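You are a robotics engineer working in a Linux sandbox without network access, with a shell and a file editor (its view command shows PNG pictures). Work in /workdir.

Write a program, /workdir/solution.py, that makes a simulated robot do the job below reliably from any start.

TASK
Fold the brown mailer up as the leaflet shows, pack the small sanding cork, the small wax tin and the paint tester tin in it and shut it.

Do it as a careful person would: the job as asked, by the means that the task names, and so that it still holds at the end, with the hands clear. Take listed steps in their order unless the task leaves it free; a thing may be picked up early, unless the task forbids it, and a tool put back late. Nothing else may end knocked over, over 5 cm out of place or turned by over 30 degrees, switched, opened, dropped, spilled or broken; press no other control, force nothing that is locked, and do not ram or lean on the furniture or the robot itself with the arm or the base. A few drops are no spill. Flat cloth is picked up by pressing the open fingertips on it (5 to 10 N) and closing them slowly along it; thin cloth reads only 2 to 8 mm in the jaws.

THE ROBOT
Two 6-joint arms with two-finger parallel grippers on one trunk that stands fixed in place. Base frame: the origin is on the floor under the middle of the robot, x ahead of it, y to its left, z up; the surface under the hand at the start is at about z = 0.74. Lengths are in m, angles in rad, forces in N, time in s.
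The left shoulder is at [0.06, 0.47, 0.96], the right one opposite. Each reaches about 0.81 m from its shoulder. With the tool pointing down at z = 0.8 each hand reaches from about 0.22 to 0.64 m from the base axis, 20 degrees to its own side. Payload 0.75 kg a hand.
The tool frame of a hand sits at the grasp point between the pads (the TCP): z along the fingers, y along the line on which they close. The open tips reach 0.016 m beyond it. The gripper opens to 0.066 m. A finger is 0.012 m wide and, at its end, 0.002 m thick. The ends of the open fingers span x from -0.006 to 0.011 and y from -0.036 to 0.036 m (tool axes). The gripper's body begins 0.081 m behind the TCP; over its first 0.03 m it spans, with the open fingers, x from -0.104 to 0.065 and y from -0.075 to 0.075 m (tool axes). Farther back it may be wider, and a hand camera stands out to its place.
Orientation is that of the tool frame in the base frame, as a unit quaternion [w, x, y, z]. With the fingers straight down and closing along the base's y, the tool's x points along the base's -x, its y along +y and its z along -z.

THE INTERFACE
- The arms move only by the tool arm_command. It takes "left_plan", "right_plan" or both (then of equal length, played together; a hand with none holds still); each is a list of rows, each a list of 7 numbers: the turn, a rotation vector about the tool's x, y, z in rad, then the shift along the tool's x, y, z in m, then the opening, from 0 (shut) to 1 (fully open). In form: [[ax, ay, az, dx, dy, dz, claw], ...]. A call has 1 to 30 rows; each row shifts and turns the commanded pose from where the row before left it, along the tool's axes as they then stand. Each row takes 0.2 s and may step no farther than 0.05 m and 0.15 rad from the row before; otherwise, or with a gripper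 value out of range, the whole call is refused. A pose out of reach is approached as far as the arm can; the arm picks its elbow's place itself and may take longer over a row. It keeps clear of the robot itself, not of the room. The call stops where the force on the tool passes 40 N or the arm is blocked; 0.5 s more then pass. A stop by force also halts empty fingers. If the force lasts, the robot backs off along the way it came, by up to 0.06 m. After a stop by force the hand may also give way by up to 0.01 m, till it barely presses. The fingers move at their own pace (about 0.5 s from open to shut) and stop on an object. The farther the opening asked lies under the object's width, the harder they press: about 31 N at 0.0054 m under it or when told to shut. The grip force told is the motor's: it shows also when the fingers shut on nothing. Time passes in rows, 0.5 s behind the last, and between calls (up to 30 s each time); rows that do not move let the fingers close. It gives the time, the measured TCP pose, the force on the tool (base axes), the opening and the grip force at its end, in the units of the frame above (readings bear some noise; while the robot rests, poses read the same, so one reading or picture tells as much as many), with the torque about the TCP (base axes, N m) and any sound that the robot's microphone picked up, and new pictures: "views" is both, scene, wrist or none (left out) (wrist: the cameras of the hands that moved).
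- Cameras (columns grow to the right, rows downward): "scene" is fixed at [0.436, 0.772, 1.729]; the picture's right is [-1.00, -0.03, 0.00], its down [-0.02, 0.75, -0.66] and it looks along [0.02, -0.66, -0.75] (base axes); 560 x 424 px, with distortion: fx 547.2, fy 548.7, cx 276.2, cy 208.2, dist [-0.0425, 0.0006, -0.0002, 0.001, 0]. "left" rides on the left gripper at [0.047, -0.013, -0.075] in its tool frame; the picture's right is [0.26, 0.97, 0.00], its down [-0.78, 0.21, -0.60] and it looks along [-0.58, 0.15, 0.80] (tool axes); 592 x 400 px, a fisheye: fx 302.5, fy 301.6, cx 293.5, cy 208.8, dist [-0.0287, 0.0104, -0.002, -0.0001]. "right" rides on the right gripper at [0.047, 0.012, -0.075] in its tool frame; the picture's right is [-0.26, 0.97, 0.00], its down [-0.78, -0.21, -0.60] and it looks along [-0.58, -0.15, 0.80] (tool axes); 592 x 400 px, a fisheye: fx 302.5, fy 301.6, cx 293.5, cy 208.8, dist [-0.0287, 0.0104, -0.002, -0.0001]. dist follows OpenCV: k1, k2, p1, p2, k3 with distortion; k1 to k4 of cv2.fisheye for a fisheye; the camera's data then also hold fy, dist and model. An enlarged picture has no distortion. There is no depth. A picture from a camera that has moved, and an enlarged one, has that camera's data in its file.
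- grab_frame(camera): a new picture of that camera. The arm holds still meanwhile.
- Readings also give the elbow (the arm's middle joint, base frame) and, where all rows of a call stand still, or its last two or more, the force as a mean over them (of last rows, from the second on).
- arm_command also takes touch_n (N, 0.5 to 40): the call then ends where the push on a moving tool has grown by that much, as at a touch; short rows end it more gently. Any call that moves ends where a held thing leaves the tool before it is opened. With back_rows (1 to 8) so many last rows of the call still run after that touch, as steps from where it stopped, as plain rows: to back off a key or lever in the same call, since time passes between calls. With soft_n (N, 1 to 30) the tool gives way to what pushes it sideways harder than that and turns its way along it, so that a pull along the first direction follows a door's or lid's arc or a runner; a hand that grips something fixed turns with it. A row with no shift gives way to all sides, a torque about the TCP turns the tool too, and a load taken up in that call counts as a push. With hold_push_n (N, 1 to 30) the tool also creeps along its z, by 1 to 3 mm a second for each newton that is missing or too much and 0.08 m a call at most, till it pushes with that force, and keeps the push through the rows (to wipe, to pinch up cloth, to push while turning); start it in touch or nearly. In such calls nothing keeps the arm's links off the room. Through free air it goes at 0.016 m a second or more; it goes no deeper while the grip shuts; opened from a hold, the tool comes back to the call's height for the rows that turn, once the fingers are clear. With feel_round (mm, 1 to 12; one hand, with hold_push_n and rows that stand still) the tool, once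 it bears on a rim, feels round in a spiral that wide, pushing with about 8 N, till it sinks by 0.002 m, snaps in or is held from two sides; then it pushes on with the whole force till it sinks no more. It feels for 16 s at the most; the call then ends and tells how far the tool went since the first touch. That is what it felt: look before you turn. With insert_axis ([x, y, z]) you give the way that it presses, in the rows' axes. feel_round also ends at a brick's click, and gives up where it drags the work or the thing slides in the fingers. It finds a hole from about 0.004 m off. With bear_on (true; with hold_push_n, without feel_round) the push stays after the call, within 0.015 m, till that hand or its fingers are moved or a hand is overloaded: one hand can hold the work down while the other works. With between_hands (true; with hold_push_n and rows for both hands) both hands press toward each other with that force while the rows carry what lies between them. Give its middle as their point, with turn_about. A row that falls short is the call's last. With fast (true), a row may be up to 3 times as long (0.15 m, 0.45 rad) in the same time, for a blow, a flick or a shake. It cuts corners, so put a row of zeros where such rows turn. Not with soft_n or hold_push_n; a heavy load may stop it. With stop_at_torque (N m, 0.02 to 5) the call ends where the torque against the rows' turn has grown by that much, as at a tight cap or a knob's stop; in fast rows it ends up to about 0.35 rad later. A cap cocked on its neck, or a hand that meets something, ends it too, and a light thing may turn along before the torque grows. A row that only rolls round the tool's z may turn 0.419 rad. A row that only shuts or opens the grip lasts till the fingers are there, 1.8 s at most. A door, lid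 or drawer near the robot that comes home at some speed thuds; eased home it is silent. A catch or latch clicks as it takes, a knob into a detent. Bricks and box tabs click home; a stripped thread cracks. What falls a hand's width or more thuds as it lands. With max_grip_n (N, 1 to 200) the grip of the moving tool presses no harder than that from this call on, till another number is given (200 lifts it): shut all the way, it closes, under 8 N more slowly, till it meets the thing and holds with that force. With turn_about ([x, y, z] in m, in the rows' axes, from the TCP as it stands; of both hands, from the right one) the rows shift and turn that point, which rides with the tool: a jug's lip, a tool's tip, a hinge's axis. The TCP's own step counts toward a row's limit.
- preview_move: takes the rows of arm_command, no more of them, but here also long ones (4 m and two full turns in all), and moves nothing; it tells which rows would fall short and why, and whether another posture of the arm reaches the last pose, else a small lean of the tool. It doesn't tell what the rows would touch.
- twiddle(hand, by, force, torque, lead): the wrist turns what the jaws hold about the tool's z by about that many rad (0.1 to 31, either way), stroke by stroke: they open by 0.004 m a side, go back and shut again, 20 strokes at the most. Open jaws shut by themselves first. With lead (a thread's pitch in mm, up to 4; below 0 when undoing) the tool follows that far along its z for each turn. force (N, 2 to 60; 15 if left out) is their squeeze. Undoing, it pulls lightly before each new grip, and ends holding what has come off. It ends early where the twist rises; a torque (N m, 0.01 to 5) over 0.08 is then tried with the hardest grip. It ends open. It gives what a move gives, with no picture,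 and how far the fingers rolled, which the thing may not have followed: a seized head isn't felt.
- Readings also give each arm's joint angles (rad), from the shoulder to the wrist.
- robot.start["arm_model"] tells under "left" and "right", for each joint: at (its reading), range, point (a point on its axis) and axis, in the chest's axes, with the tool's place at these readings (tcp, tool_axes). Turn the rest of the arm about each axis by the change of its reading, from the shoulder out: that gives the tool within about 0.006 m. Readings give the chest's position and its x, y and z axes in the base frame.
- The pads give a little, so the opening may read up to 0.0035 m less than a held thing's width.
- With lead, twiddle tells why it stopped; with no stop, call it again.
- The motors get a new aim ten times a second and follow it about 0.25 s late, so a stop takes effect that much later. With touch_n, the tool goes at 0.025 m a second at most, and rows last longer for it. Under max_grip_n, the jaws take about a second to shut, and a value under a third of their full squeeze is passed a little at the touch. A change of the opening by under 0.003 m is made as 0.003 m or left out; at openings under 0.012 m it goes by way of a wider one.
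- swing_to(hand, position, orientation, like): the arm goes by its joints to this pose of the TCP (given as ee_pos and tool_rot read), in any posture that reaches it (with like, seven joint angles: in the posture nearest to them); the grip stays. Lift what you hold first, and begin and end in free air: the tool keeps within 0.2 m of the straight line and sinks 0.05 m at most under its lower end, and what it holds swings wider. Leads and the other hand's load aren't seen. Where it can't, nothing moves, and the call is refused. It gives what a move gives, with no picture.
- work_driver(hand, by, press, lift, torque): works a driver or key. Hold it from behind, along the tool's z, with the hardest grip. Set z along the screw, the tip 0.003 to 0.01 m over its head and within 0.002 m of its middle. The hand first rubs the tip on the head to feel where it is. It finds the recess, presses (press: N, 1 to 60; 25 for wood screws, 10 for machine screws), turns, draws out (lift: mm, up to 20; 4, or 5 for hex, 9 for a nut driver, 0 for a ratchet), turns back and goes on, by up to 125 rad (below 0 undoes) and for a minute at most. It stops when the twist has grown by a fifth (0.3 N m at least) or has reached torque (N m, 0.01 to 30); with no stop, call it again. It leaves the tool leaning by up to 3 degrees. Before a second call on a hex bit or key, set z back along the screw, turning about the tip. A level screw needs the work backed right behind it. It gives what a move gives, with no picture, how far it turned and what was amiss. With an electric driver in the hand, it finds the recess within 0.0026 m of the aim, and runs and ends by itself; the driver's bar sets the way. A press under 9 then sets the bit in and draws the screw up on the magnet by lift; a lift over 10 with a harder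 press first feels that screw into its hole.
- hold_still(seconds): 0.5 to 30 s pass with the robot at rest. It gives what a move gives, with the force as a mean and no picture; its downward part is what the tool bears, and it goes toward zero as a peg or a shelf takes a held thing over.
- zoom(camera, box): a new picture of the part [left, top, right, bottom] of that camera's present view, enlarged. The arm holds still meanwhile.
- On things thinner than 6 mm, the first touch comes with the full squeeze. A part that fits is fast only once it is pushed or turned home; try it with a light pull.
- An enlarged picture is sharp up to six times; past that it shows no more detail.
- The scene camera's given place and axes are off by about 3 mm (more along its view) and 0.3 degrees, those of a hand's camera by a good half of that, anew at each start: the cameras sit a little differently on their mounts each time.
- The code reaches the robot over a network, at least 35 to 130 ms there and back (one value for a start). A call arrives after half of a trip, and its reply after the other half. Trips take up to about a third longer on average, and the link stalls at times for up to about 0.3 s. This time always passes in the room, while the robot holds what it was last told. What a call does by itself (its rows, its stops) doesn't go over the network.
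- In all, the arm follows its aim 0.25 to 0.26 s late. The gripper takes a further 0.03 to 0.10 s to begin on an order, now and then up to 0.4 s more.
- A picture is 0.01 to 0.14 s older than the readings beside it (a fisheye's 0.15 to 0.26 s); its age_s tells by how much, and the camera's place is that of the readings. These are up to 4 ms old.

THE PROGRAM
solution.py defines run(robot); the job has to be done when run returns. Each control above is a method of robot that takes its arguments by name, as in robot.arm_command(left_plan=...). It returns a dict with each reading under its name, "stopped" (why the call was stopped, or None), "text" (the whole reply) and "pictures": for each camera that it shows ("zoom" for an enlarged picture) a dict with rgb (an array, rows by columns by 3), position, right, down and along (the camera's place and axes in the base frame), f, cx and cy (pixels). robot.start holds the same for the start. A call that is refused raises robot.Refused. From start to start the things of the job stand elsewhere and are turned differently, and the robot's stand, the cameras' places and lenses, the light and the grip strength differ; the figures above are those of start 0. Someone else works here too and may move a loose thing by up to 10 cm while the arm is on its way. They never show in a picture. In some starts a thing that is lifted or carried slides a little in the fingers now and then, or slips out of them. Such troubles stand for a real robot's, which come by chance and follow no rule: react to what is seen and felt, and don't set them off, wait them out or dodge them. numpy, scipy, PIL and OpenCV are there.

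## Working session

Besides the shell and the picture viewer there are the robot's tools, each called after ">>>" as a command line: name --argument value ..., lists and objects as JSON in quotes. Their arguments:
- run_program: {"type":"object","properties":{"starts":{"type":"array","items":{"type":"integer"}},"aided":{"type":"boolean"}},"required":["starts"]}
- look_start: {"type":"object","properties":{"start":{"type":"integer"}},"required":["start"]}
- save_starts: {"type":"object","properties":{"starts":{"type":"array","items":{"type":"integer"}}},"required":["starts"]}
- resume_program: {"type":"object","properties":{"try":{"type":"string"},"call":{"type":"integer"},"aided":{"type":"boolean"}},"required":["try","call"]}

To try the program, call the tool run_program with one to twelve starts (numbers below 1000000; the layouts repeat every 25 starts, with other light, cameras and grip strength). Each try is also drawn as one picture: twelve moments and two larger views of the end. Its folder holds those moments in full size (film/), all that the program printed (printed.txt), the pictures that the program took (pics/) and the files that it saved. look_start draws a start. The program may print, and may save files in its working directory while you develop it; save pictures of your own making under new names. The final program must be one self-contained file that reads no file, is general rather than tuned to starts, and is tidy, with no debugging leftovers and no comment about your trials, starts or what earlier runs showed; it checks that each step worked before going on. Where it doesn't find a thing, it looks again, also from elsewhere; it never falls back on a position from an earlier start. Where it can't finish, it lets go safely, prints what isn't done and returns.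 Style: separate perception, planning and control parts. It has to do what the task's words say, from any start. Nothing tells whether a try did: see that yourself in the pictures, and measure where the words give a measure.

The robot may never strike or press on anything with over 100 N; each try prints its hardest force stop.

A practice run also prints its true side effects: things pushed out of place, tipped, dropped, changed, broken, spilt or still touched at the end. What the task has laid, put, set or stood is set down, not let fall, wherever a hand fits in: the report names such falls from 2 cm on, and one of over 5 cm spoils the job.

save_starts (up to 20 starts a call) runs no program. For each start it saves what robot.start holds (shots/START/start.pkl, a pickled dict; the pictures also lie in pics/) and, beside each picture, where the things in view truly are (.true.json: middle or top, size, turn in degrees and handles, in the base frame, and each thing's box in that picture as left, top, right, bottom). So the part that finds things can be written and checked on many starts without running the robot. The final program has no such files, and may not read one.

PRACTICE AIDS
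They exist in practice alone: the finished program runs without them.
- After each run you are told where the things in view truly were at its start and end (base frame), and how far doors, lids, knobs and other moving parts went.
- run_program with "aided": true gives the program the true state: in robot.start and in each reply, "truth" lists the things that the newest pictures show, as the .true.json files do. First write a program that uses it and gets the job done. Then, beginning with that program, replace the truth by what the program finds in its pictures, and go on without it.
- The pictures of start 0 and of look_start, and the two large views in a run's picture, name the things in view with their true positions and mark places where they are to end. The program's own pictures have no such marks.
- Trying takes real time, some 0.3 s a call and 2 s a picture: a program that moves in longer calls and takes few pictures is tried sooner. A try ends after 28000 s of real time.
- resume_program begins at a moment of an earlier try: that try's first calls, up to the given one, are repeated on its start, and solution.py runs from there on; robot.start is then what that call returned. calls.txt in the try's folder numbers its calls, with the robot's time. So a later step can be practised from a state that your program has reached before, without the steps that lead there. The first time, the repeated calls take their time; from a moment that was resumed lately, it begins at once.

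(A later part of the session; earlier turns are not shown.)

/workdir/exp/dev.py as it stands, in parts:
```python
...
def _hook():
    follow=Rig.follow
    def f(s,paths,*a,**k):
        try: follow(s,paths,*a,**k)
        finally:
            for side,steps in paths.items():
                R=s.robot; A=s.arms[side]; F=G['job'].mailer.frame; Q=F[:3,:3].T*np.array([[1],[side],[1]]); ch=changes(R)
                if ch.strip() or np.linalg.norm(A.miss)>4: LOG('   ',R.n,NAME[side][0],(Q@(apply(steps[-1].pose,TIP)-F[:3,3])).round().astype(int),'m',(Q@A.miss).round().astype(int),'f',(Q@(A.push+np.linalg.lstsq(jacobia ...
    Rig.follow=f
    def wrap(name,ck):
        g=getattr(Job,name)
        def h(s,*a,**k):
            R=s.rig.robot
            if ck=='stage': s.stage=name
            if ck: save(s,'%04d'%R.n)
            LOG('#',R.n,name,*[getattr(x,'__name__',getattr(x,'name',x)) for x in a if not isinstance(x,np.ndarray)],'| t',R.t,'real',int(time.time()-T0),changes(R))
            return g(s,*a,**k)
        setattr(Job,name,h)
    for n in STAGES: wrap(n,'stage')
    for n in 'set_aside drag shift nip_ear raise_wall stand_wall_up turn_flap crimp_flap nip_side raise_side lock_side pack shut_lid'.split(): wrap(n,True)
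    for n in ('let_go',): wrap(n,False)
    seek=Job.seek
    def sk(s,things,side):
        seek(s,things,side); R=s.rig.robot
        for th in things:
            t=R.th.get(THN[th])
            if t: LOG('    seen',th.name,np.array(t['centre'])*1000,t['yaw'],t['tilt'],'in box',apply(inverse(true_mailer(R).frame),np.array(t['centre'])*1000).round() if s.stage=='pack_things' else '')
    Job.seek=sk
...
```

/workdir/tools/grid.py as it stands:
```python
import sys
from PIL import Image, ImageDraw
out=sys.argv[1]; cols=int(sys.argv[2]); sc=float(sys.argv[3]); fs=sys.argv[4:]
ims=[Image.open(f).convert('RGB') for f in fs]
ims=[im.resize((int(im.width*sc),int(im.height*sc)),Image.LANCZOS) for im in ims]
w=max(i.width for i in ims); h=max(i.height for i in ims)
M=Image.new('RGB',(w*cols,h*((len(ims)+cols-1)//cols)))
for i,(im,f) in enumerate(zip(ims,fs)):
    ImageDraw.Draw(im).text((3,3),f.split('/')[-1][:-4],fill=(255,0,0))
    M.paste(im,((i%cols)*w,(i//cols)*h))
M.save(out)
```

```bash
cd /workdir; for d in $(ls -d runs/* | tail -8); do echo "== $d $(du -sh $d | cut -f1) $(ls $d/rec* | wc -l)"; grep '^#' $d/log.txt | awk '{printf "%s ",$3}' | sed 's/_flap//g;s/set_aside/S/g'; echo; grep -E '^(!!|DONE|FAILED)' $d/log.txt | cut -c1-170; tail -2 $d/log.txt | cut -c1-150; done
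```

```text
== runs/057_start100 55M 27
survey make_room S S S S drag drag fold_walls stand_wall_up raise_wall nip_ear nip_ear nip_ear nip_ear nip_ear nip_ear 
FAILED 285 ", line 1413, in <lambda>
<run_path>.Unfinished: fold the right back ear

== runs/057_start104 114M 54
survey make_room S S S drag drag drag drag drag fold_walls stand_wall_up raise_wall nip_ear nip_ear nip_ear nip_ear nip_ear nip_ear stand_wall_up raise_wall nip_ear nip_ear nip_ear nip_ear nip_ear nip_ear fold_ears turn turn crimp crimp turn let_go turn let_go turn let_go turn let_go 
!! While trying to fold the left back ear: the left hand cannot reach [493.  81. 796.].
!! While trying to fold the left back ear: the left hand cannot reach [495.  80. 796.].
!! While trying to fold the left back ear: the left hand cannot reach [495.  79. 796.].
!! While trying to fold the left back ear: the left hand cannot reach [496.  77. 796.].
FAILED 630 (EAR_AT[end], side) for end in (BACK, FRONT)], flap_hold, 80)
<run_path>.Unfinished: fold the left back ear

== runs/057_start108 39M 21
survey make_room S S S drag drag drag drag drag drag drag drag 
FAILED 200 Traceback (most recent call last):
<run_path>.Unfinished: bring the mailer into place

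== runs/057_start111 104M 44
survey make_room S S S drag drag fold_walls stand_wall_up raise_wall nip_ear stand_wall_up raise_wall nip_ear fold_ears turn turn crimp crimp turn turn crimp crimp let_go crimp let_go crimp let_go crimp let_go 
!! While trying to fold the left front ear: the left hand cannot reach [350. 150. 816.].
!! While trying to fold the left front ear: the left hand cannot reach [348. 149. 816.].
!! While trying to fold the left front ear: the left hand cannot reach [343. 146. 816.].
!! While trying to fold the left front ear: the left hand cannot reach [340. 145. 816.].
FAILED 470 side, [(EAR_AT[end], side) for end in (BACK, FRONT)], flap_hold, 80)
<run_path>.Unfinished: fold the left front ear

== runs/057_start113 70M 32
survey make_room S S S S drag drag drag drag drag drag drag fold_walls stand_wall_up raise_wall nip_ear nip_ear nip_ear nip_ear nip_ear nip_ear 
FAILED 385 ", line 1413, in <lambda>
<run_path>.Unfinished: fold the right back ear

== runs/057_start117 102M 49
survey make_room S S S drag drag drag drag fold_walls stand_wall_up raise_wall nip_ear nip_ear nip_ear nip_ear stand_wall_up raise_wall nip_ear fold_ears turn turn crimp crimp turn turn crimp crimp let_go crimp let_go crimp let_go crimp let_go 
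!! While trying to fold the left front ear: the left hand cannot reach [343. 155. 817.].
!! While trying to fold the left front ear: the left hand cannot reach [342. 155. 817.].
!! While trying to fold the left front ear: the left hand cannot reach [341. 154. 817.].
!! While trying to fold the left front ear: the left hand cannot reach [341. 154. 817.].
FAILED 551 side, [(EAR_AT[end], side) for end in (BACK, FRONT)], flap_hold, 80)
<run_path>.Unfinished: fold the left front ear

== runs/057_start122 61M 27
survey make_room S S S drag drag drag drag drag fold_walls stand_wall_up raise_wall nip_ear nip_ear nip_ear nip_ear nip_ear nip_ear 
FAILED 334 ", line 1413, in <lambda>
<run_path>.Unfinished: fold the right back ear

== runs/057_start123 38M 21
survey make_room S S S drag drag drag drag drag drag drag drag 
FAILED 252 Traceback (most recent call last):
<run_path>.Unfinished: bring the mailer into place
```

```bash
cd /workdir && ls && wc -l src/*.py exp/*.py && cat mk.sh last.sh
```

```text
exp
last.sh
mk.sh
old
pics
runs
shots
solution.py
src
start0
tools
view
  192 src/a_geom.py
  114 src/b_model.py
   58 src/c_percept.py
  406 src/d_plan.py
  103 src/d_room.py
  224 src/e_control.py
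  448 src/f_job.py
   31 exp/base0.py
  150 exp/dev.py
    2 exp/full.py
    2 exp/x.py
 1730 total
#!/bin/bash
# mk.sh exp/x.py [checkpoint.pkl]
cd /workdir; cat src/*.py exp/dev.py > solution.py
[ -n "$2" ] && echo "CK='$(base64 -w0 $2)'" >> solution.py
cat $1 >> solution.py; python3 -c "import ast;ast.parse(open('solution.py').read())"; date
#!/bin/bash
cd /workdir; date; D=$(ls -d runs/* | tail -1); echo $D; cat $D/log.txt; P=$(ls $D/pics/*.png | grep -v /000_ | tail -${1:-9}); [ -n "$P" ] && python3 tools/grid.py view/a.png ${2:-3} ${3:-0.8} $P
```

```bash
cd /workdir && cat src/a_geom.py src/b_model.py src/c_percept.py
```

```text
import re
from typing import NamedTuple

import cv2
import numpy as np
from scipy.ndimage import map_coordinates
from scipy.optimize import least_squares
from scipy.spatial.distance import cdist
from scipy.spatial.transform import Rotation

# ======================================================================================
# Geometry and kinematics. Lengths are in mm, joint angles in rad, other angles in degrees.
# ======================================================================================

LEFT, RIGHT = 1, -1
SIDES = (LEFT, RIGHT)
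NAME = {LEFT: "left", RIGHT: "right"}
TABLE_Z = 740.0
EX, EY, EZ = np.eye(3)

UPPER_ARM = np.array([59.55, 0.0, 300.0])
FOREARM, HAND_LENGTH = 300.0, 199.8
JOINT_LOW = np.array([-3.05, -1.81, 0.04, -3.05, 0.03, -3.05])  # the wrist keeps to one side of straight
JOINT_HIGH = np.array([3.05, 1.22, 3.10, 3.05, 2.19, 3.05])
TIP = np.array([3.0, 0.0, 16.0])  # middle of the shut fingertips in the tool frame
FULL_OPENING = 66.0


def unit(v):
    v = np.asarray(v, float)
    return v / (np.linalg.norm(v, axis=-1, keepdims=True) + 1e-12)


def sind(a):
    return np.sin(np.radians(a))


def cosd(a):
    return np.cos(np.radians(a))


def wrap(a):
    return (a + 180.0) % 360.0 - 180.0


def heading(v):
    return np.degrees(np.arctan2(v[1], v[0]))


def turn(axis, degrees):
    return cv2.Rodrigues(np.radians(degrees) * unit(axis))[0]


def rotvec(R):
    return Rotation.from_matrix(R).as_rotvec()


def pose(R=None, p=(0, 0, 0)):
    T = np.eye(4)
    if R is not None:
        T[:3, :3] = R
    T[:3, 3] = p
    return T


def inverse(T):
    return pose(T[:3, :3].T, -T[:3, :3].T @ T[:3, 3])


def apply(T, points):
    return np.asarray(points, float) @ T[:3, :3].T + T[:3, 3]


def turn_about(point, axis, degrees):
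    R = turn(axis, degrees)
    return pose(R, point - R @ point)


def shifted(T, by):
    return pose(p=by) @ T


def nudge(x):
    """The pose for a small shift (mm) and turn (rad), given as six numbers."""
    return pose(cv2.Rodrigues(np.array(x[3:6], float))[0], x[:3])


def on_table(x, y, yaw):
    return pose(turn(EZ, yaw), (x, y, TABLE_Z))


def blend(A, B, s):
    """The pose a share s of the way from A to B; the fingertips go straight."""
    R = A[:3, :3] @ cv2.Rodrigues(s * rotvec(A[:3, :3].T @ B[:3, :3]))[0]
    return pose(R, (1 - s) * apply(A, TIP) + s * apply(B, TIP) - R @ TIP)


def _rz(a):
    c, s = np.cos(a), np.sin(a)
    return np.array([[c, -s, 0], [s, c, 0], [0, 0, 1.0]])


def _ry(a):
    c, s = np.cos(a), np.sin(a)
    return np.array([[c, 0, s], [0, 1.0, 0], [-s, 0, c]])


def shoulder(side):
    return np.array([60.0, 470.0 * side, 960.0])


def _links(side, q):
    """Joint axes, a point on each, and the tool pose. Both arms use the right arm's joint signs here."""
    upper = _rz(q[0]) @ _ry(q[1])
    fore = upper @ _ry(q[2]) @ _rz(q[3])
    R = fore @ _ry(q[4]) @ _rz(q[5])
    elbow = shoulder(side) + upper @ UPPER_ARM
    wrist = elbow + FOREARM * fore[:, 2]
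    axes = np.array([EZ, upper[:, 1], upper[:, 1], fore[:, 2], fore[:, 1], R[:, 2]])
    points = np.array([shoulder(side), shoulder(side), elbow, wrist, wrist, wrist])
    return axes, points, pose(R, wrist + HAND_LENGTH * R[:, 2])


def forward(side, q):
    return _links(side, q)[2]


def jacobian(side, q, point=TIP):
    """Shift of a point of the tool (first three rows) and turn of the tool, for each joint."""
    axes, points, T = _links(side, q)
    return np.hstack([np.cross(axes, apply(T, point) - points), axes]).T


def solve_arm(side, T, margin=0.0):
    """Joint angles for a tool pose; None if it is out of reach or within `margin` of a limit."""
    w = T[:3, 3] - HAND_LENGTH * T[:3, 2] - shoulder(side)
    upper, kink = np.linalg.norm(UPPER_ARM), np.arctan2(UPPER_ARM[0], UPPER_ARM[2])
    reach = np.linalg.norm(w)
    if not 120 < reach < upper + FOREARM - 1 - 100 * margin:
        return None
    bend = np.arccos((reach**2 - upper**2 - FOREARM**2) / (2 * upper * FOREARM))
    lean = np.arctan2(np.hypot(w[0], w[1]), w[2]) - np.arctan2(FOREARM * np.sin(bend), upper + FOREARM * np.cos(bend))
    waist = np.arctan2(w[1], w[0])
    M = (_rz(waist) @ _ry(lean + bend)).T @ T[:3, :3]
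    q = np.array([waist, lean - kink, bend + kink, np.arctan2(M[1, 2], M[0, 2]),
                  np.arccos(np.clip(M[2, 2], -1, 1)), np.arctan2(M[2, 1], -M[2, 0])])
    return q if np.all(q > JOINT_LOW + margin) and np.all(q < JOINT_HIGH - margin) else None


class Step(NamedTuple):
    """A waypoint of a hand: its pose, its opening, and the force (N) that its fingertips exert."""

    pose: np.ndarray
    opening: float
    push: np.ndarray = np.zeros(3)

    def placed(self, frame):
        return Step(frame @ self.pose, self.opening, frame[:3, :3] @ self.push)

    def mirrored(self, side):
        """A step planned for the left hand, as the hand on `side` makes it."""
        S = np.diag([1.0, side, 1.0, 1.0])
        return Step(S @ self.pose @ S, self.opening, S[:3, :3] @ self.push)

    def moved(self, by):
        return Step(shifted(self.pose, by), self.opening)

    def pushing(self, push):
        return Step(self.pose, self.opening, np.asarray(push, float))

    def opened(self, opening):
        return Step(self.pose, opening, self.push)

    @property
    def lowest(self):
        """The lowest corner of the fingertips."""
        ys = self.opening / 2 + np.array([0.0, 2.0])
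        corners = apply(self.pose, [(x, y, TIP[2]) for x in (-2.5, 8.5) for y in (*ys, *-ys)])
        return corners[corners[:, 2].argmin()]

    def resting_at(self, level):
        return self.moved((level - self.lowest[2]) * EZ)

    def toward(self, other, s):
        return Step(blend(self.pose, other.pose, s), (1 - s) * self.opening + s * other.opening,
                    (1 - s) * self.push + s * other.push)


class Trouble(Exception):
    """A step could not be done."""


# ======================================================================================
# The mailer. Its frame lies on the table under the middle of the floor panel:
# x (u) runs toward the lid, y (v) to the left, z up. Panels are given as they lie flat.
# ======================================================================================

CARD = 2.7
HALF_DEPTH, HALF_WIDTH, WALL = 54.0, 88.3, 58.0
EAR_V, WALL_TOP_V, INNER_V, INNER_END_V = 85.0, 146.4, 153.2, 207.7
LID_U, TUCK_U, TUCK_END_U, WING_V = 112.0, 216.0, 266.7, 77.0
EAR_END_V, WING_END_V = 133.7, 125.3


class Panel:
    """A stiff panel on a crease. `creased` lists the polygon's sides that are creases, not cuts."""

    def __init__(self, parent, hinge, outward, polygon, creased):
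        self.parent = parent
        self.hinge = np.array([*hinge, CARD / 2])
        self.outward = np.array([*outward, 0.0])
        self.axis = np.cross(self.outward, EZ)
        self.polygon = np.array(polygon, float)
        self.creased = [i % len(polygon) for i in creased]


def _both_halves(half):
    return half + [(u, -v) for u, v in half[::-1]]


def _build_panels():
    panels = {
        "floor": Panel(None, (0, 0), (1, 0), _both_halves([(-54, 88.3), (54, 88.3)]), [0, 1, 2, 3]),
        "front": Panel("floor", (-HALF_DEPTH, 0), (-1, 0),
                       _both_halves([(-54, 85), (-112, 85), (-112, 10.5), (-104.5, 7.4), (-101.5, 0.1)]), [0, -2, -1]),
        "back": Panel("floor", (HALF_DEPTH, 0), (1, 0), _both_halves([(54, 85), (112, 85)]), [0, 1, 2, 3]),
        "lid": Panel("back", (LID_U, 0), (1, 0), _both_halves([(112, 77), (216, 77)]), [0, 1, 2, 3]),
        "tuck": Panel("lid", (TUCK_U, 0), (1, 0), _both_halves(
            [(216, 72.3), (246.7, 72.3), (254.4, 70.8), (260.8, 66.4), (265.2, 60), (266.7, 52.3)]), [-1]),
    }
    ear = [(57, 85), (57, 129.7), (61, 133.7), (93.7, 133.7), (108.2, 109.3), (109.2, 85)]
    wing = [(114, 77), (116, 87.3), (122.3, 97.3), (130.7, 107), (143, 116.7), (158, 125.3), (191.7, 125.3), (208.5, 77)]
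    for s in SIDES:
        for name, parent, polygon, creased in (
            ("front ear", "front", [(-u, v) for u, v in ear], [-1]),
            ("back ear", "back", ear, [-1]),
            ("outer", "floor", [(-55, 88.3), (-55, 146.4), (55, 146.4), (55, 88.3)], [1, 3]),
            ("top", ("outer", s), [(-51, 146.4), (-51, 153.2), (51, 153.2), (51, 146.4)], [1, 3]),
            ("inner", ("top", s), [(-50.7, 153.2), (-48, 207.7), (48, 207.7), (50.7, 153.2)], [3]),
            ("wing", "lid", wing, [-1]),
        ):
            panels[name, s] = Panel(parent, (0, s * polygon[0][1]), (0, s), [(u, s * v) for u, v in polygon], creased)
    return panels


PANELS = _build_panels()
BACK, FRONT = 1, -1
WALL_AT = {BACK: "back", FRONT: "front"}
EAR_AT = {BACK: "back ear", FRONT: "front ear"}


def label(name):
    return name if isinstance(name, str) else f"{NAME[name[1]]} {name[0]}"


def as_left(name, side):
    """What a panel is to the left hand, if it is `name` to the hand on `side`."""
    return name if isinstance(name, str) else (name[0], name[1] * side)


def kept(angle, seconds=1.0):
    """About where a crease comes to rest after it has been held at `angle`."""
    return np.interp(seconds, [1, 6, 20], [0.52, 0.62, 0.655]) * (angle - 12.5)


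class Mailer:
    """Where the mailer lies and how far each crease is folded."""

    def __init__(self, frame, folds=None):
        self.frame = frame
        self.folds = {name: 0.0 for name in PANELS} | (folds or {})

    def folded(self, folds):
        return Mailer(self.frame, self.folds | folds)

    def folds_from(self, side):
        return {as_left(name, side): angle for name, angle in self.folds.items()}

    def placement(self, name):
        """Takes a point of a panel from the flat blank to the mailer's frame."""
        panel = PANELS[name]
        if panel.parent is None:
            return np.eye(4)
        return self.placement(panel.parent) @ turn_about(panel.hinge, panel.axis, self.folds[name])


class Thing(NamedTuple):
    """A thing to pack. Its frame lies under its middle; the jaws close along its y, across `width`."""

    name: str
    length: float
    width: float
    height: float
    is_round: bool

    @property
    def radius(self):
        return self.width / 2 if self.is_round else np.hypot(self.length, self.width) / 2


CORK = Thing("sanding cork", 68.0, 44.0, 19.0, False)
WAX = Thing("wax tin", 50.0, 50.0, 20.0, True)
PAINT = Thing("paint tester tin", 44.0, 44.0, 26.0, True)
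THINGS = (CORK, WAX, PAINT)


# ======================================================================================
# Perception
# ======================================================================================


class View:
    """A picture with its camera, whose `frame` has the columns right, down, along and position.

    `arms` holds, for each side, the spheres that covered that arm. A hand's camera has its `side`
    and the arm's joint readings `q`.
    """

    def __init__(self, picture, frame=None, arms=None, side=None, q=None):
        self.arms, self.side, self.q = arms, side, q
        self.rgb = np.asarray(picture["rgb"])
        self.focal = np.array([picture["f"], picture.get("fy", picture["f"])])
        self.centre = np.array([picture["cx"], picture["cy"]])
        self.model, self.dist = picture.get("model"), picture.get("dist")
        self.frame = frame if frame is not None else self.reported_frame(picture)

    @staticmethod
    def reported_frame(picture):
        R = Rotation.from_matrix(np.stack([picture[k] for k in ("right", "down", "along")], 1)).as_matrix()
        return pose(R, 1000 * np.asarray(picture["position"]))

    def project(self, points, frame=None):
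        x, y, z = np.moveaxis(apply(inverse(self.frame if frame is None else frame), points), -1, 0)
        if self.model == "fisheye":
            r = np.hypot(x, y) + 1e-9
            angle = np.minimum(np.arctan2(r, z), 1.6)
            scale = angle * np.polyval([*self.dist[::-1], 1], angle**2) / r
            x, y = x * scale, y * scale
        else:
            x, y = x / np.maximum(z, 1), y / np.maximum(z, 1)
            if self.dist is not None:
                k1, k2, p1, p2, k3 = self.dist
                r2 = np.minimum(x * x + y * y, 2)
                gain = 1 + k1 * r2 + k2 * r2**2 + k3 * r2**3
                x, y = (x * gain + 2 * p1 * x * y + p2 * (r2 + 2 * x * x),
                        y * gain + p1 * (r2 + 2 * y * y) + 2 * p2 * x * y)
        return np.stack([x, y], -1) * self.focal + self.centre


class Calibration(NamedTuple):
    """For each side the errors of the joint readings and the camera's pose on the hand; and the scene camera's pose."""

    offsets: dict
    mounts: dict
    scene: np.ndarray

    def camera(self, side, q):
        return self.scene if side is None else forward(side, q + self.offsets[side]) @ self.mounts[side]


def sample(image, pixels):
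    return map_coordinates(image, [pixels[..., 1], pixels[..., 0]], order=1, cval=0.0)
```

```bash
cd /workdir && cat src/d_plan.py
```

```text
# ======================================================================================
# Planning. Strokes are lists of steps for the left hand in the mailer's frame; the right hand
# mirrors them. `end` is BACK or FRONT.
# ======================================================================================

WIDE = 62.0
SKIN = CARD / 2 + 1.0  # from the middle of the card to the middle of a fingertip that touches it
NEAR_BENCH = on_table(305, 0, 0)  # where both hands can work on the mailer while its lid lies flat
BENCH = on_table(428, 0, 0)  # and once the lid is up
SIDE_BENCH = {side: on_table(425, -33 * side, 0) for side in SIDES}
PACKING_BENCH = on_table(420, 42, 0)  # where the left hand reaches down into the box
NIP_FORCE = 7.0


def hand(point, tilt, roll, opening=0.0, jaw=0):
    """The step that puts a fingertip (`jaw` +1 or -1), or the middle between both, at `point`.

    The hand leans outward by `tilt`. At `roll` 0 the jaw +1 lies toward the lid and the hand's camera
    outward; at 90 that jaw lies outward and the camera toward the front.
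    """
    upright = np.array([[0, 1.0, 0], [1, 0, 0], [0, 0, -1]])
    R = turn(EX, -tilt) @ turn(EZ, roll) @ upright
    return Step(pose(R, point - R @ (TIP + jaw * (opening / 2 + 1) * EY)), opening)


def pinch(folds, name, point, toward, face=1, opening=0.0, jaw=0):
    """Jaws round a panel, the fingertips at its `point` and pointing `toward` a heading, both as it lay flat.

    With `face` 1 the jaw +1 is on the panel's outside. With a `jaw` given, that one touches the panel.
    """
    z, y = np.array([cosd(toward), sind(toward), 0]), -face * EZ
    R = np.stack([np.cross(y, z), y, z], 1)
    touching = TIP + jaw * max(opening - CARD, 0) / 2 * EY
    return Step(Mailer(None, folds).placement(name) @ pose(R, [*point, CARD / 2] - R @ touching), opening)


def backed_off(step, distance):
    return step.moved(-distance * step.pose[:3, 2])


# ---- looking


def aimed(tips, target, roll):
    """Open jaws at `tips`, with the hand's camera looking past them at `target` (base frame)."""
    ray = unit(np.subtract(target, tips))
    R = turn(EZ, heading(ray) + 90) @ hand(np.zeros(3), np.degrees(np.arccos(-ray[2])), roll).pose[:3, :3] @ turn(EY, 26)
    return Step(pose(R, tips - R @ TIP), FULL_OPENING)


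LOOKOUTS = [hand(np.array(tips), 19, roll, FULL_OPENING).placed(BENCH)
            for tips, roll in (((-35, 205, 175), 0), ((-110, 200, 210), 25), ((25, 240, 240), -10))]
ASIDE = hand(np.array([-70, 340, 200]), 19, 0, FULL_OPENING).placed(BENCH)


def calibration_views(side, frame, extra_height):
    """Looks at the blank from postures that differ in every joint."""
    target = apply(frame, [50, 0, 0]) * [1, side, 1]
    origin = np.array([0, max(target[1] * 0.7, -70), TABLE_Z + extra_height])
    views = (((430, 230, 100), 0), ((440, 120, 130), -85), ((370, 30, 150), -40), ((290, 60, 140), 30), ((330, 190, 110), 85))
    steps = [aimed(origin + tips, target, roll).mirrored(side) for tips, roll in views]
    return [step for step in steps if reaches(side, [step, step])]


def looking_down(side, point):
    way = (shoulder(side) - point) * [1, 1, 0]
    tips = point + unit(way) * np.interp(np.linalg.norm(way), [300, 700], [30, 200]) + 170 * EZ
    return aimed(tips * [1, side, 1], point * [1, side, 1], 0).mirrored(side)


def search_views(near):
    """Sides and steps from which the hands see all of the table in reach; the nearest first."""
    points = [np.array([x, y, TABLE_Z]) for x, y in ((450, 130), (330, 200), (560, 200), (380, 430), (500, -60), (330, -80), (420, -280))]
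    points.sort(key=lambda point: np.linalg.norm(point - near))
    return [(side, looking_down(side, point)) for point in points for side in SIDES if side * point[1] > 0]


# ---- holding and moving the mailer


def floor_hold():
    return hand([-16, 56, 0], 53, 0, 36).resting_at(CARD).pushing(-20 * EZ)


def flap_hold():
    return hand([0, 140, 0], 45, 0, 60).resting_at(CARD).pushing(-14 * EZ)


def rim_hold():
    """Both fingertips on top of a finished side wall, clear of the way of the lid's wing."""
    step = hand([-10, 0, 0], 58, 0, 50).resting_at(WALL + CARD)
    return step.moved((HALF_WIDTH - 2.8 - step.lowest[1]) * EY).pushing([0, -3, -15])


def front_hold(folds):
    """A grip on the front wall: as it is taken, and with the wall set upright."""
    return [pinch({"front": wall}, "front", (-88, 35), -32, -1) for wall in (folds["front"], 90)]


def back_ear_hold(folds):
    """A grip on a back ear that keeps the back wall from leaning out under the lid's weight."""
    ear = "back ear", LEFT
    return [flap_held(folds | {"back": wall}, ear, folds[ear]) for wall in (folds["back"], 87)]


def is_near(frame, target, way=15.0, angle=5.0):
    change = inverse(target) @ frame
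    return np.hypot(*change[:2, 3]) < way and abs(heading(change[:3, 0])) < angle


def drag(mailer, target):
    """For each hand that takes part, steps (base frame) that drag the mailer toward `target`; and where it gets to."""
    frame, most = mailer.frame, 50 if mailer.folds["back"] < 10 else 15
    spin = np.clip(heading((inverse(frame) @ target)[:3, 0]), -most, most)
    middle, spread = ([0, 0, 0], 135) if abs(spin) <= 15 else ([45, 0, 0], 70)
    start, end = apply(frame, middle), apply(target, middle)

    def fingers(side, share, spread):
        point = start + share * (end - start) + turn(EZ, (share - 0.7) * spin) @ (side * spread * EY)
        return hand(point * [1, side, 1], 45, 0, 20).mirrored(side).resting_at(TABLE_Z + CARD).pushing(-6 * EZ)

    shares = np.linspace(0, 1, 5)
    paths = {side: [fingers(side, share, spread) for share in shares] for side in SIDES}
    if not all(reaches(side, path) for side, path in paths.items()):
        side = LEFT if start[1] > 0 else RIGHT
        paths, spin = {side: [fingers(side, share, 0) for share in shares]}, 0
    return paths, shifted(turn_about(start, EZ, spin) @ frame, end - start)


def reaches(side, steps):
    """Whether an arm can go through these steps (base frame) without a twirl of its wrist."""
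    joints = [solve_arm(side, blend(a.pose, b.pose, s), 0.06) for a, b in zip(steps, steps[1:]) for s in (0, 0.33, 0.67, 1)]
    return all(q is not None and q[4] > 0.25 for q in joints) and np.abs(np.diff(joints, axis=0)).max() < 1.5


# ---- lifting flaps off the table


def at_edge(point, tilt=5.0):
    return hand(point, tilt, 90, WIDE, 1)


def nip_arc(start, radius, top):
    """A fingertip that presses against a flap's cut edge carries it up by friction."""
    return [at_edge(start + radius * np.array([0, cosd(a) - 1, sind(a)]), 5 - a / 4)
            .pushing([0, -NIP_FORCE * cosd(a), -NIP_FORCE * sind(a)]) for a in np.linspace(0, top, 5)[1:]]


# ---- front and back wall


def ear_held_low(end, wall, ear=50.0, opening=0.0):
    name = EAR_AT[end], LEFT
    return pinch({WALL_AT[end]: wall, name: ear}, name, (end * 92, 94), -118 if end == BACK else -70, 1, opening, 1)


def under_ear(end):
    """The outer jaw slides under a raised ear as a wedge, and the jaws shut on it."""
    slide = [hand([end * u, v, z], 58, 90, WIDE, 1) for u, v, z in ((82, 146, 12), (82, 141, 3), (84, 124, 3), (90, 102, 5))]
    return slide + [ear_held_low(end, 0, 45, WIDE)] + [ear_held_low(end, 0, 50, w) for w in (50, 40, 30, 20, 10, 0, 0)]


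def wall_raised(end, angles):
    return [ear_held_low(end, a, np.interp(a, [0, 60, 80], [50, 40, 30] if end == BACK else [50, 48, 48])) for a in angles]


def wall_led(end, wall, ear=None):
    """A grip on an ear by which its wall can be bent right over: the ear is turned so that the hand stays aloft."""
    name = EAR_AT[end], LEFT
    if ear is None:
        ear = np.interp(wall, [60, 80, 105, 135], [25, 12, -15, -20])
    return pinch({WALL_AT[end]: wall, name: ear}, name, (end * 90, 106), -90 - end * 38, -end)


def wall_overbent(end, mailer):
    """Steps (base frame) in which the right hand bends a wall over, and steps that bring it back and onto the bench."""
    halfway = on_table(380, 0, 12) if end == BACK else shifted(BENCH, 12 * EX)

    def led(frame, *angles):
        return wall_led(end, *angles).mirrored(RIGHT).placed(frame)

    over = [led(blend(mailer.frame, halfway, np.interp(angle, [60, 120], [0, 1])), angle)
            for angle in np.linspace(mailer.folds[WALL_AT[end]], 146, 11)[1:]]
    back = [led(halfway, *angles) for angles in ((130,), (118,), (105,), (94, -10), (84, -4))]
    return over, back + [led(BENCH, 84, 2 * end)]


# ---- ears, wings and tuck flap


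class Flap(NamedTuple):
    """How a free flap is gripped to turn it, and how the jaws come at it to crimp its crease."""

    grip: tuple
    toward: tuple  # at the start, the middle and the end of the turn
    face: int
    crimp_toward: float = 0.0
    crimp_radius: float = 0.0
    crimp_force: float = 0.0


FLAPS = {
    ("back ear", LEFT): Flap((88, 108), (-138, -141, -134), 1, -120, 24, 1.5),
    ("front ear", LEFT): Flap((-88, 108), (-16,) * 3, -1, -60, 24, 1.5),
    ("wing", LEFT): Flap((167, 106), (-150,) * 3, 1, -120, 34, 2.5),
    "tuck": Flap((246, 57), (-105,) * 3, -1),
}


def flap_held(folds, name, angle):
    flap = FLAPS[name]
    return pinch(folds | {name: angle}, name, flap.grip, np.interp(angle, [0, 55, 120], flap.toward), flap.face)


def crimp(folds, name):
    """One jaw sweeps a flap round from behind; then both press it down on the panel that bears it."""
    panel, flap = PANELS[name], FLAPS[name]
    foot, radius = panel.hinge + flap.grip[0] * EX, flap.crimp_radius

    def sweep(angle, room):
        opening = radius * sind(angle if angle > 130 else min(angle, 90)) + room
        point = foot + (radius * cosd(angle) + SKIN * sind(angle)) * panel.outward
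        step = pinch({}, "floor", point[:2], flap.crimp_toward, flap.face, opening)
        step = step.moved((radius * sind(angle) - SKIN * cosd(angle) - opening / 2 - 1) * EZ)
        push = -flap.crimp_force * np.clip((angle - folds[name]) / 50, 0, 1) * panel.outward
        return step.pushing(push).placed(Mailer(None, folds).placement(panel.parent))

    angles = np.linspace(min(folds[name] - 30, 60), 120, 6)
    return [sweep(angle, 12) for angle in angles] + [sweep(140, 8), sweep(157, 5.5), sweep(172, 4.5)]


# ---- side walls


def on_inner(outer, top, inner):
    """Where (v, z) a fingertip touches the outside of the inner wall."""
    mailer = Mailer(None, {("outer", LEFT): outer, ("top", LEFT): top, ("inner", LEFT): inner})
    return apply(mailer.placement(("inner", LEFT)), [0, INNER_V + 20, -1])[1:]


def side_lift(mailer, side):
    """How high the free edge of a side stands."""
    return apply(mailer.placement(("inner", side)), [0, side * INNER_END_V, 0])[2]


def side_raised():
    """The outer jaw slides under the inner wall, raises the side and lays the inner wall level."""

    def outer_jaw(place, lean):
        point = np.array([-15.0, *place])
        return hand(point, 58 - lean / 3, 90, WIDE, 1).placed(turn_about(point, EY, -lean))

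    slide = [outer_jaw(place, 0) for place in ((222, 12), (217, 3), (195, 3), (172, 4))]
    return slide + [outer_jaw(on_inner(*folds), folds[0] / 9) for folds in (
        (10, 12, 12), (30, 10, 10), (50, 10, 10), (70, 12, 12), (90, 16, 14), (91, 32, 18), (91, 48, 22), (91, 62, 26))]


def astride(place, tilt, opening, jaw):
    """The jaws on either side of a side wall, with the inner (+1) or outer (-1) fingertip at `place` (v, z)."""
    point = np.array([-18.0, *place])
    return hand(point, tilt, -90, opening, jaw).placed(turn_about(point, EY, -7))


def side_pinched(height, opening):
    return astride((HALF_WIDTH + SKIN, height), 0, opening, -1)


def side_rolled():
    """The inner jaw tips the inner wall into the box; then the jaws go down wide and gather the side at its foot."""
    tipping = [astride(on_inner(*folds), 12, WIDE, 1)
               for folds in ((40, 15, 5), (65, 25, 10), (88, 40, 20), (88, 62, 28), (86, 72, 40))]
    closing = [astride(on_inner(88, 72, 40), 12, w, 1) for w in (50, 40)]
    sinking = [astride((HALF_WIDTH + SKIN + 1, z), tilt, w, -1)
               for z, tilt, w in ((48, 10, 29), (42, 6, 26), (34, 2, 26), (24, 0, 30), (18, 0, 33), (10, 0, 35))]
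    return tipping + closing + sinking + [side_pinched(10, w) for w in (29, 23, 17, 9.5)]


def tabs_seated():
    """The jaws ease off and rise, close lightly, and rub the inner wall down till its tabs drop into their slots."""
    low, high = side_pinched(10, 9.5), side_pinched(15, 9.5)
    return [low.opened(14), high.opened(14), high.opened(14)], [high] * 4 + [side_pinched(2, 9.5)]


def side_released():
    return [side_pinched(15, 10).opened(22), astride((85, 76), 14, 0, 1).opened(22)]


# ---- lid


def lid_led(lid, tuck, reach=30.0):
    """One fingertip on the outside of the lid and one on that of the tuck flap, `reach` from their crease."""
    mailer = Mailer(None, {"back": 90, "lid": lid, "tuck": tuck})
    on_lid = apply(mailer.placement("lid"), [TUCK_U - 20, 0, -0.5])
    on_tuck = apply(mailer.placement("tuck"), [TUCK_U + reach, 0, -0.5])
    lean = np.interp(lid, [0, 60], [62, 9])
    y = unit(on_lid - on_tuck)
    z = cosd(lean) * np.cross(EY, y) - sind(lean) * EY
    R = np.stack([np.cross(y, z), y, z], 1)
    return Step(pose(R, (on_lid + on_tuck) / 2 - R @ (TIP + 5 * EX)), np.linalg.norm(on_lid - on_tuck))


def lid_pressed(lid, opening=0.0):
    point = apply(Mailer(None, {"back": 90, "lid": lid}).placement("lid"), [TUCK_U - 18, 0, -1])
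    return hand(point, 11, 0, opening, 1)


def lid_tucked(lid, tuck):
    """Brings the lid down while it curls the tuck flap in, until that is behind the front wall."""
    stages = [(20, 58), (32, 78), (42, 98), (50, 114), (62, 116), (68, 112, 26), (73, 108, 22)]
    return ([lid_led(lid, tuck - 10, 25)] + [lid_led(max(a, lid), max(b, tuck), *reach) for a, b, *reach in stages]
            + [lid_led(74, 60, 20), lid_pressed(76, 20)])


# ---- things


class Berth(NamedTuple):
    """Where a thing is set down in the box, how the hand leans meanwhile, and how far it is then pushed outward."""

    u: float
    v: float
    yaw: float
    tilt: float
    outward: float


BERTHS = {CORK: Berth(2, -28, 0, 16, 24), WAX: Berth(-17, 24, 0, 5, 26), PAINT: Berth(23, 9, -20, 27, 0)}
PARKING_YAW = 60.0
PARKING = [on_table(x, y, PARKING_YAW) for x in range(330, 451, 20) for y in range(400, 526, 25)]
HANDOVER = [on_table(x, y, 40) for x in range(320, 421, 25) for y in range(20, 146, 25)]
LOW_CARRY, HIGH_CARRY = 38.0, 80.0
REACHING_LEANS = [(0, 0), (-15, 0), (-30, 0), (-42, 0), (-47, 1), (-47, -1)]


def at_thing(yaw, tilt, askew=0):
    """Jaws round a thing, in its frame. The hand leans back from the heading `yaw` by `tilt`, and to one side if `askew`."""
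    R = turn(EZ, yaw + 14 * askew) @ turn(EX, -13 * askew) @ turn(EY, -tilt) @ turn(EX, 180)
    return Step(pose(R, -R @ TIP), 0.0).resting_at(6 + 3 * abs(askew))


def thing_block(thing, place):
    return block(place, (-thing.length / 2, -thing.width / 2, 0), (thing.length / 2, thing.width / 2, thing.height))


def in_the_way(place):
    """Whether a thing lies where the blank or the hands will pass while the mailer is folded."""
    return place[1, 3] < 370


def in_the_box(place, mailer):
    return np.all(np.abs(apply(inverse(mailer.frame), place[:3, 3])) < [HALF_DEPTH, HALF_WIDTH, WALL / 2])


def grasps(thing, place, side, leans, blocks):
    """The ways for a hand to take a thing, best first, as steps in the thing's frame."""
    options = []
    for tilt, askew in leans:
        for yaw in range(0, 360, 15 if thing.is_round else 180):
            grasp = at_thing(yaw, tilt, askew)
            step = grasp.placed(place).opened(FULL_OPENING)
            if reaches(side, [hovering(step), step, step.moved(LOW_CARRY * EZ)]):
                twist = abs(wrap(heading(step.pose[:3, 0]) - PARKING_YAW))
                options.append((abs(tilt) / 15 + 3 * abs(askew) + twist / 500 + max(10 - hand_gap(step, blocks + [STAND]), 0), grasp))
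    return [grasp for _, grasp in sorted(options, key=lambda option: option[0])]


def hovering(step):
    return backed_off(step, 65).opened(FULL_OPENING)


def transfer(thing, place, side, spots, blocks):
    """Steps (base frame) that take a thing from its place to the first of the `spots` that will do; or None."""
    for grasp in grasps(thing, place, side, REACHING_LEANS, blocks):
        start = grasp.placed(place)
        for spot in spots:
            ends = [grasp.placed(spot @ pose(turn(EZ, yaw))) for yaw in range(0, 360, 45 if thing.is_round else 180)]
            for end in sorted(ends, key=lambda step: -step.pose[:3, 1] @ start.pose[:3, 1]):
                steps = [start, start.moved(LOW_CARRY * EZ), end.moved(LOW_CARRY * EZ), end]
                if hand_gap(end.opened(FULL_OPENING), blocks + [STAND]) > 5 and reaches(side, steps):
                    return steps
    return None


def stowing(thing, place, frame, blocks):
    """Steps (base frame) in which the left hand takes a thing from its place to its berth in the box; or None."""
    berth = BERTHS[thing]
    end = at_thing(berth.yaw, berth.tilt).moved([berth.u, berth.v, CARD])
    beside = end.moved([-45 - berth.u, 175 - berth.v, 0])
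    lift, way = HIGH_CARRY, [end.moved([-20 * sind(berth.tilt), 0, HIGH_CARRY]), end]
    if apply(inverse(frame), place[:3, 3])[1] > 175:
        lift, way = LOW_CARRY, [beside.moved(LOW_CARRY * EZ), beside.moved(HIGH_CARRY * EZ)] + way
    for grasp in grasps(thing, place, LEFT, [(berth.tilt, 0)], blocks):
        steps = [grasp.placed(place), grasp.placed(place).moved(lift * EZ)] + [step.placed(frame) for step in way]
        if reaches(LEFT, steps):
            return steps
    return None


def pushed_out(step, berth):
    """The inner finger pushes a thing toward the side wall, while the hand leans away from that wall."""
    sign = np.sign(berth.v)
    inner_tip = apply(step.pose, TIP) - sign * step.opening / 2 * EY
    return step.placed(turn_about(inner_tip, EX, sign * berth.outward * 0.75)).moved(sign * berth.outward * EY)
```

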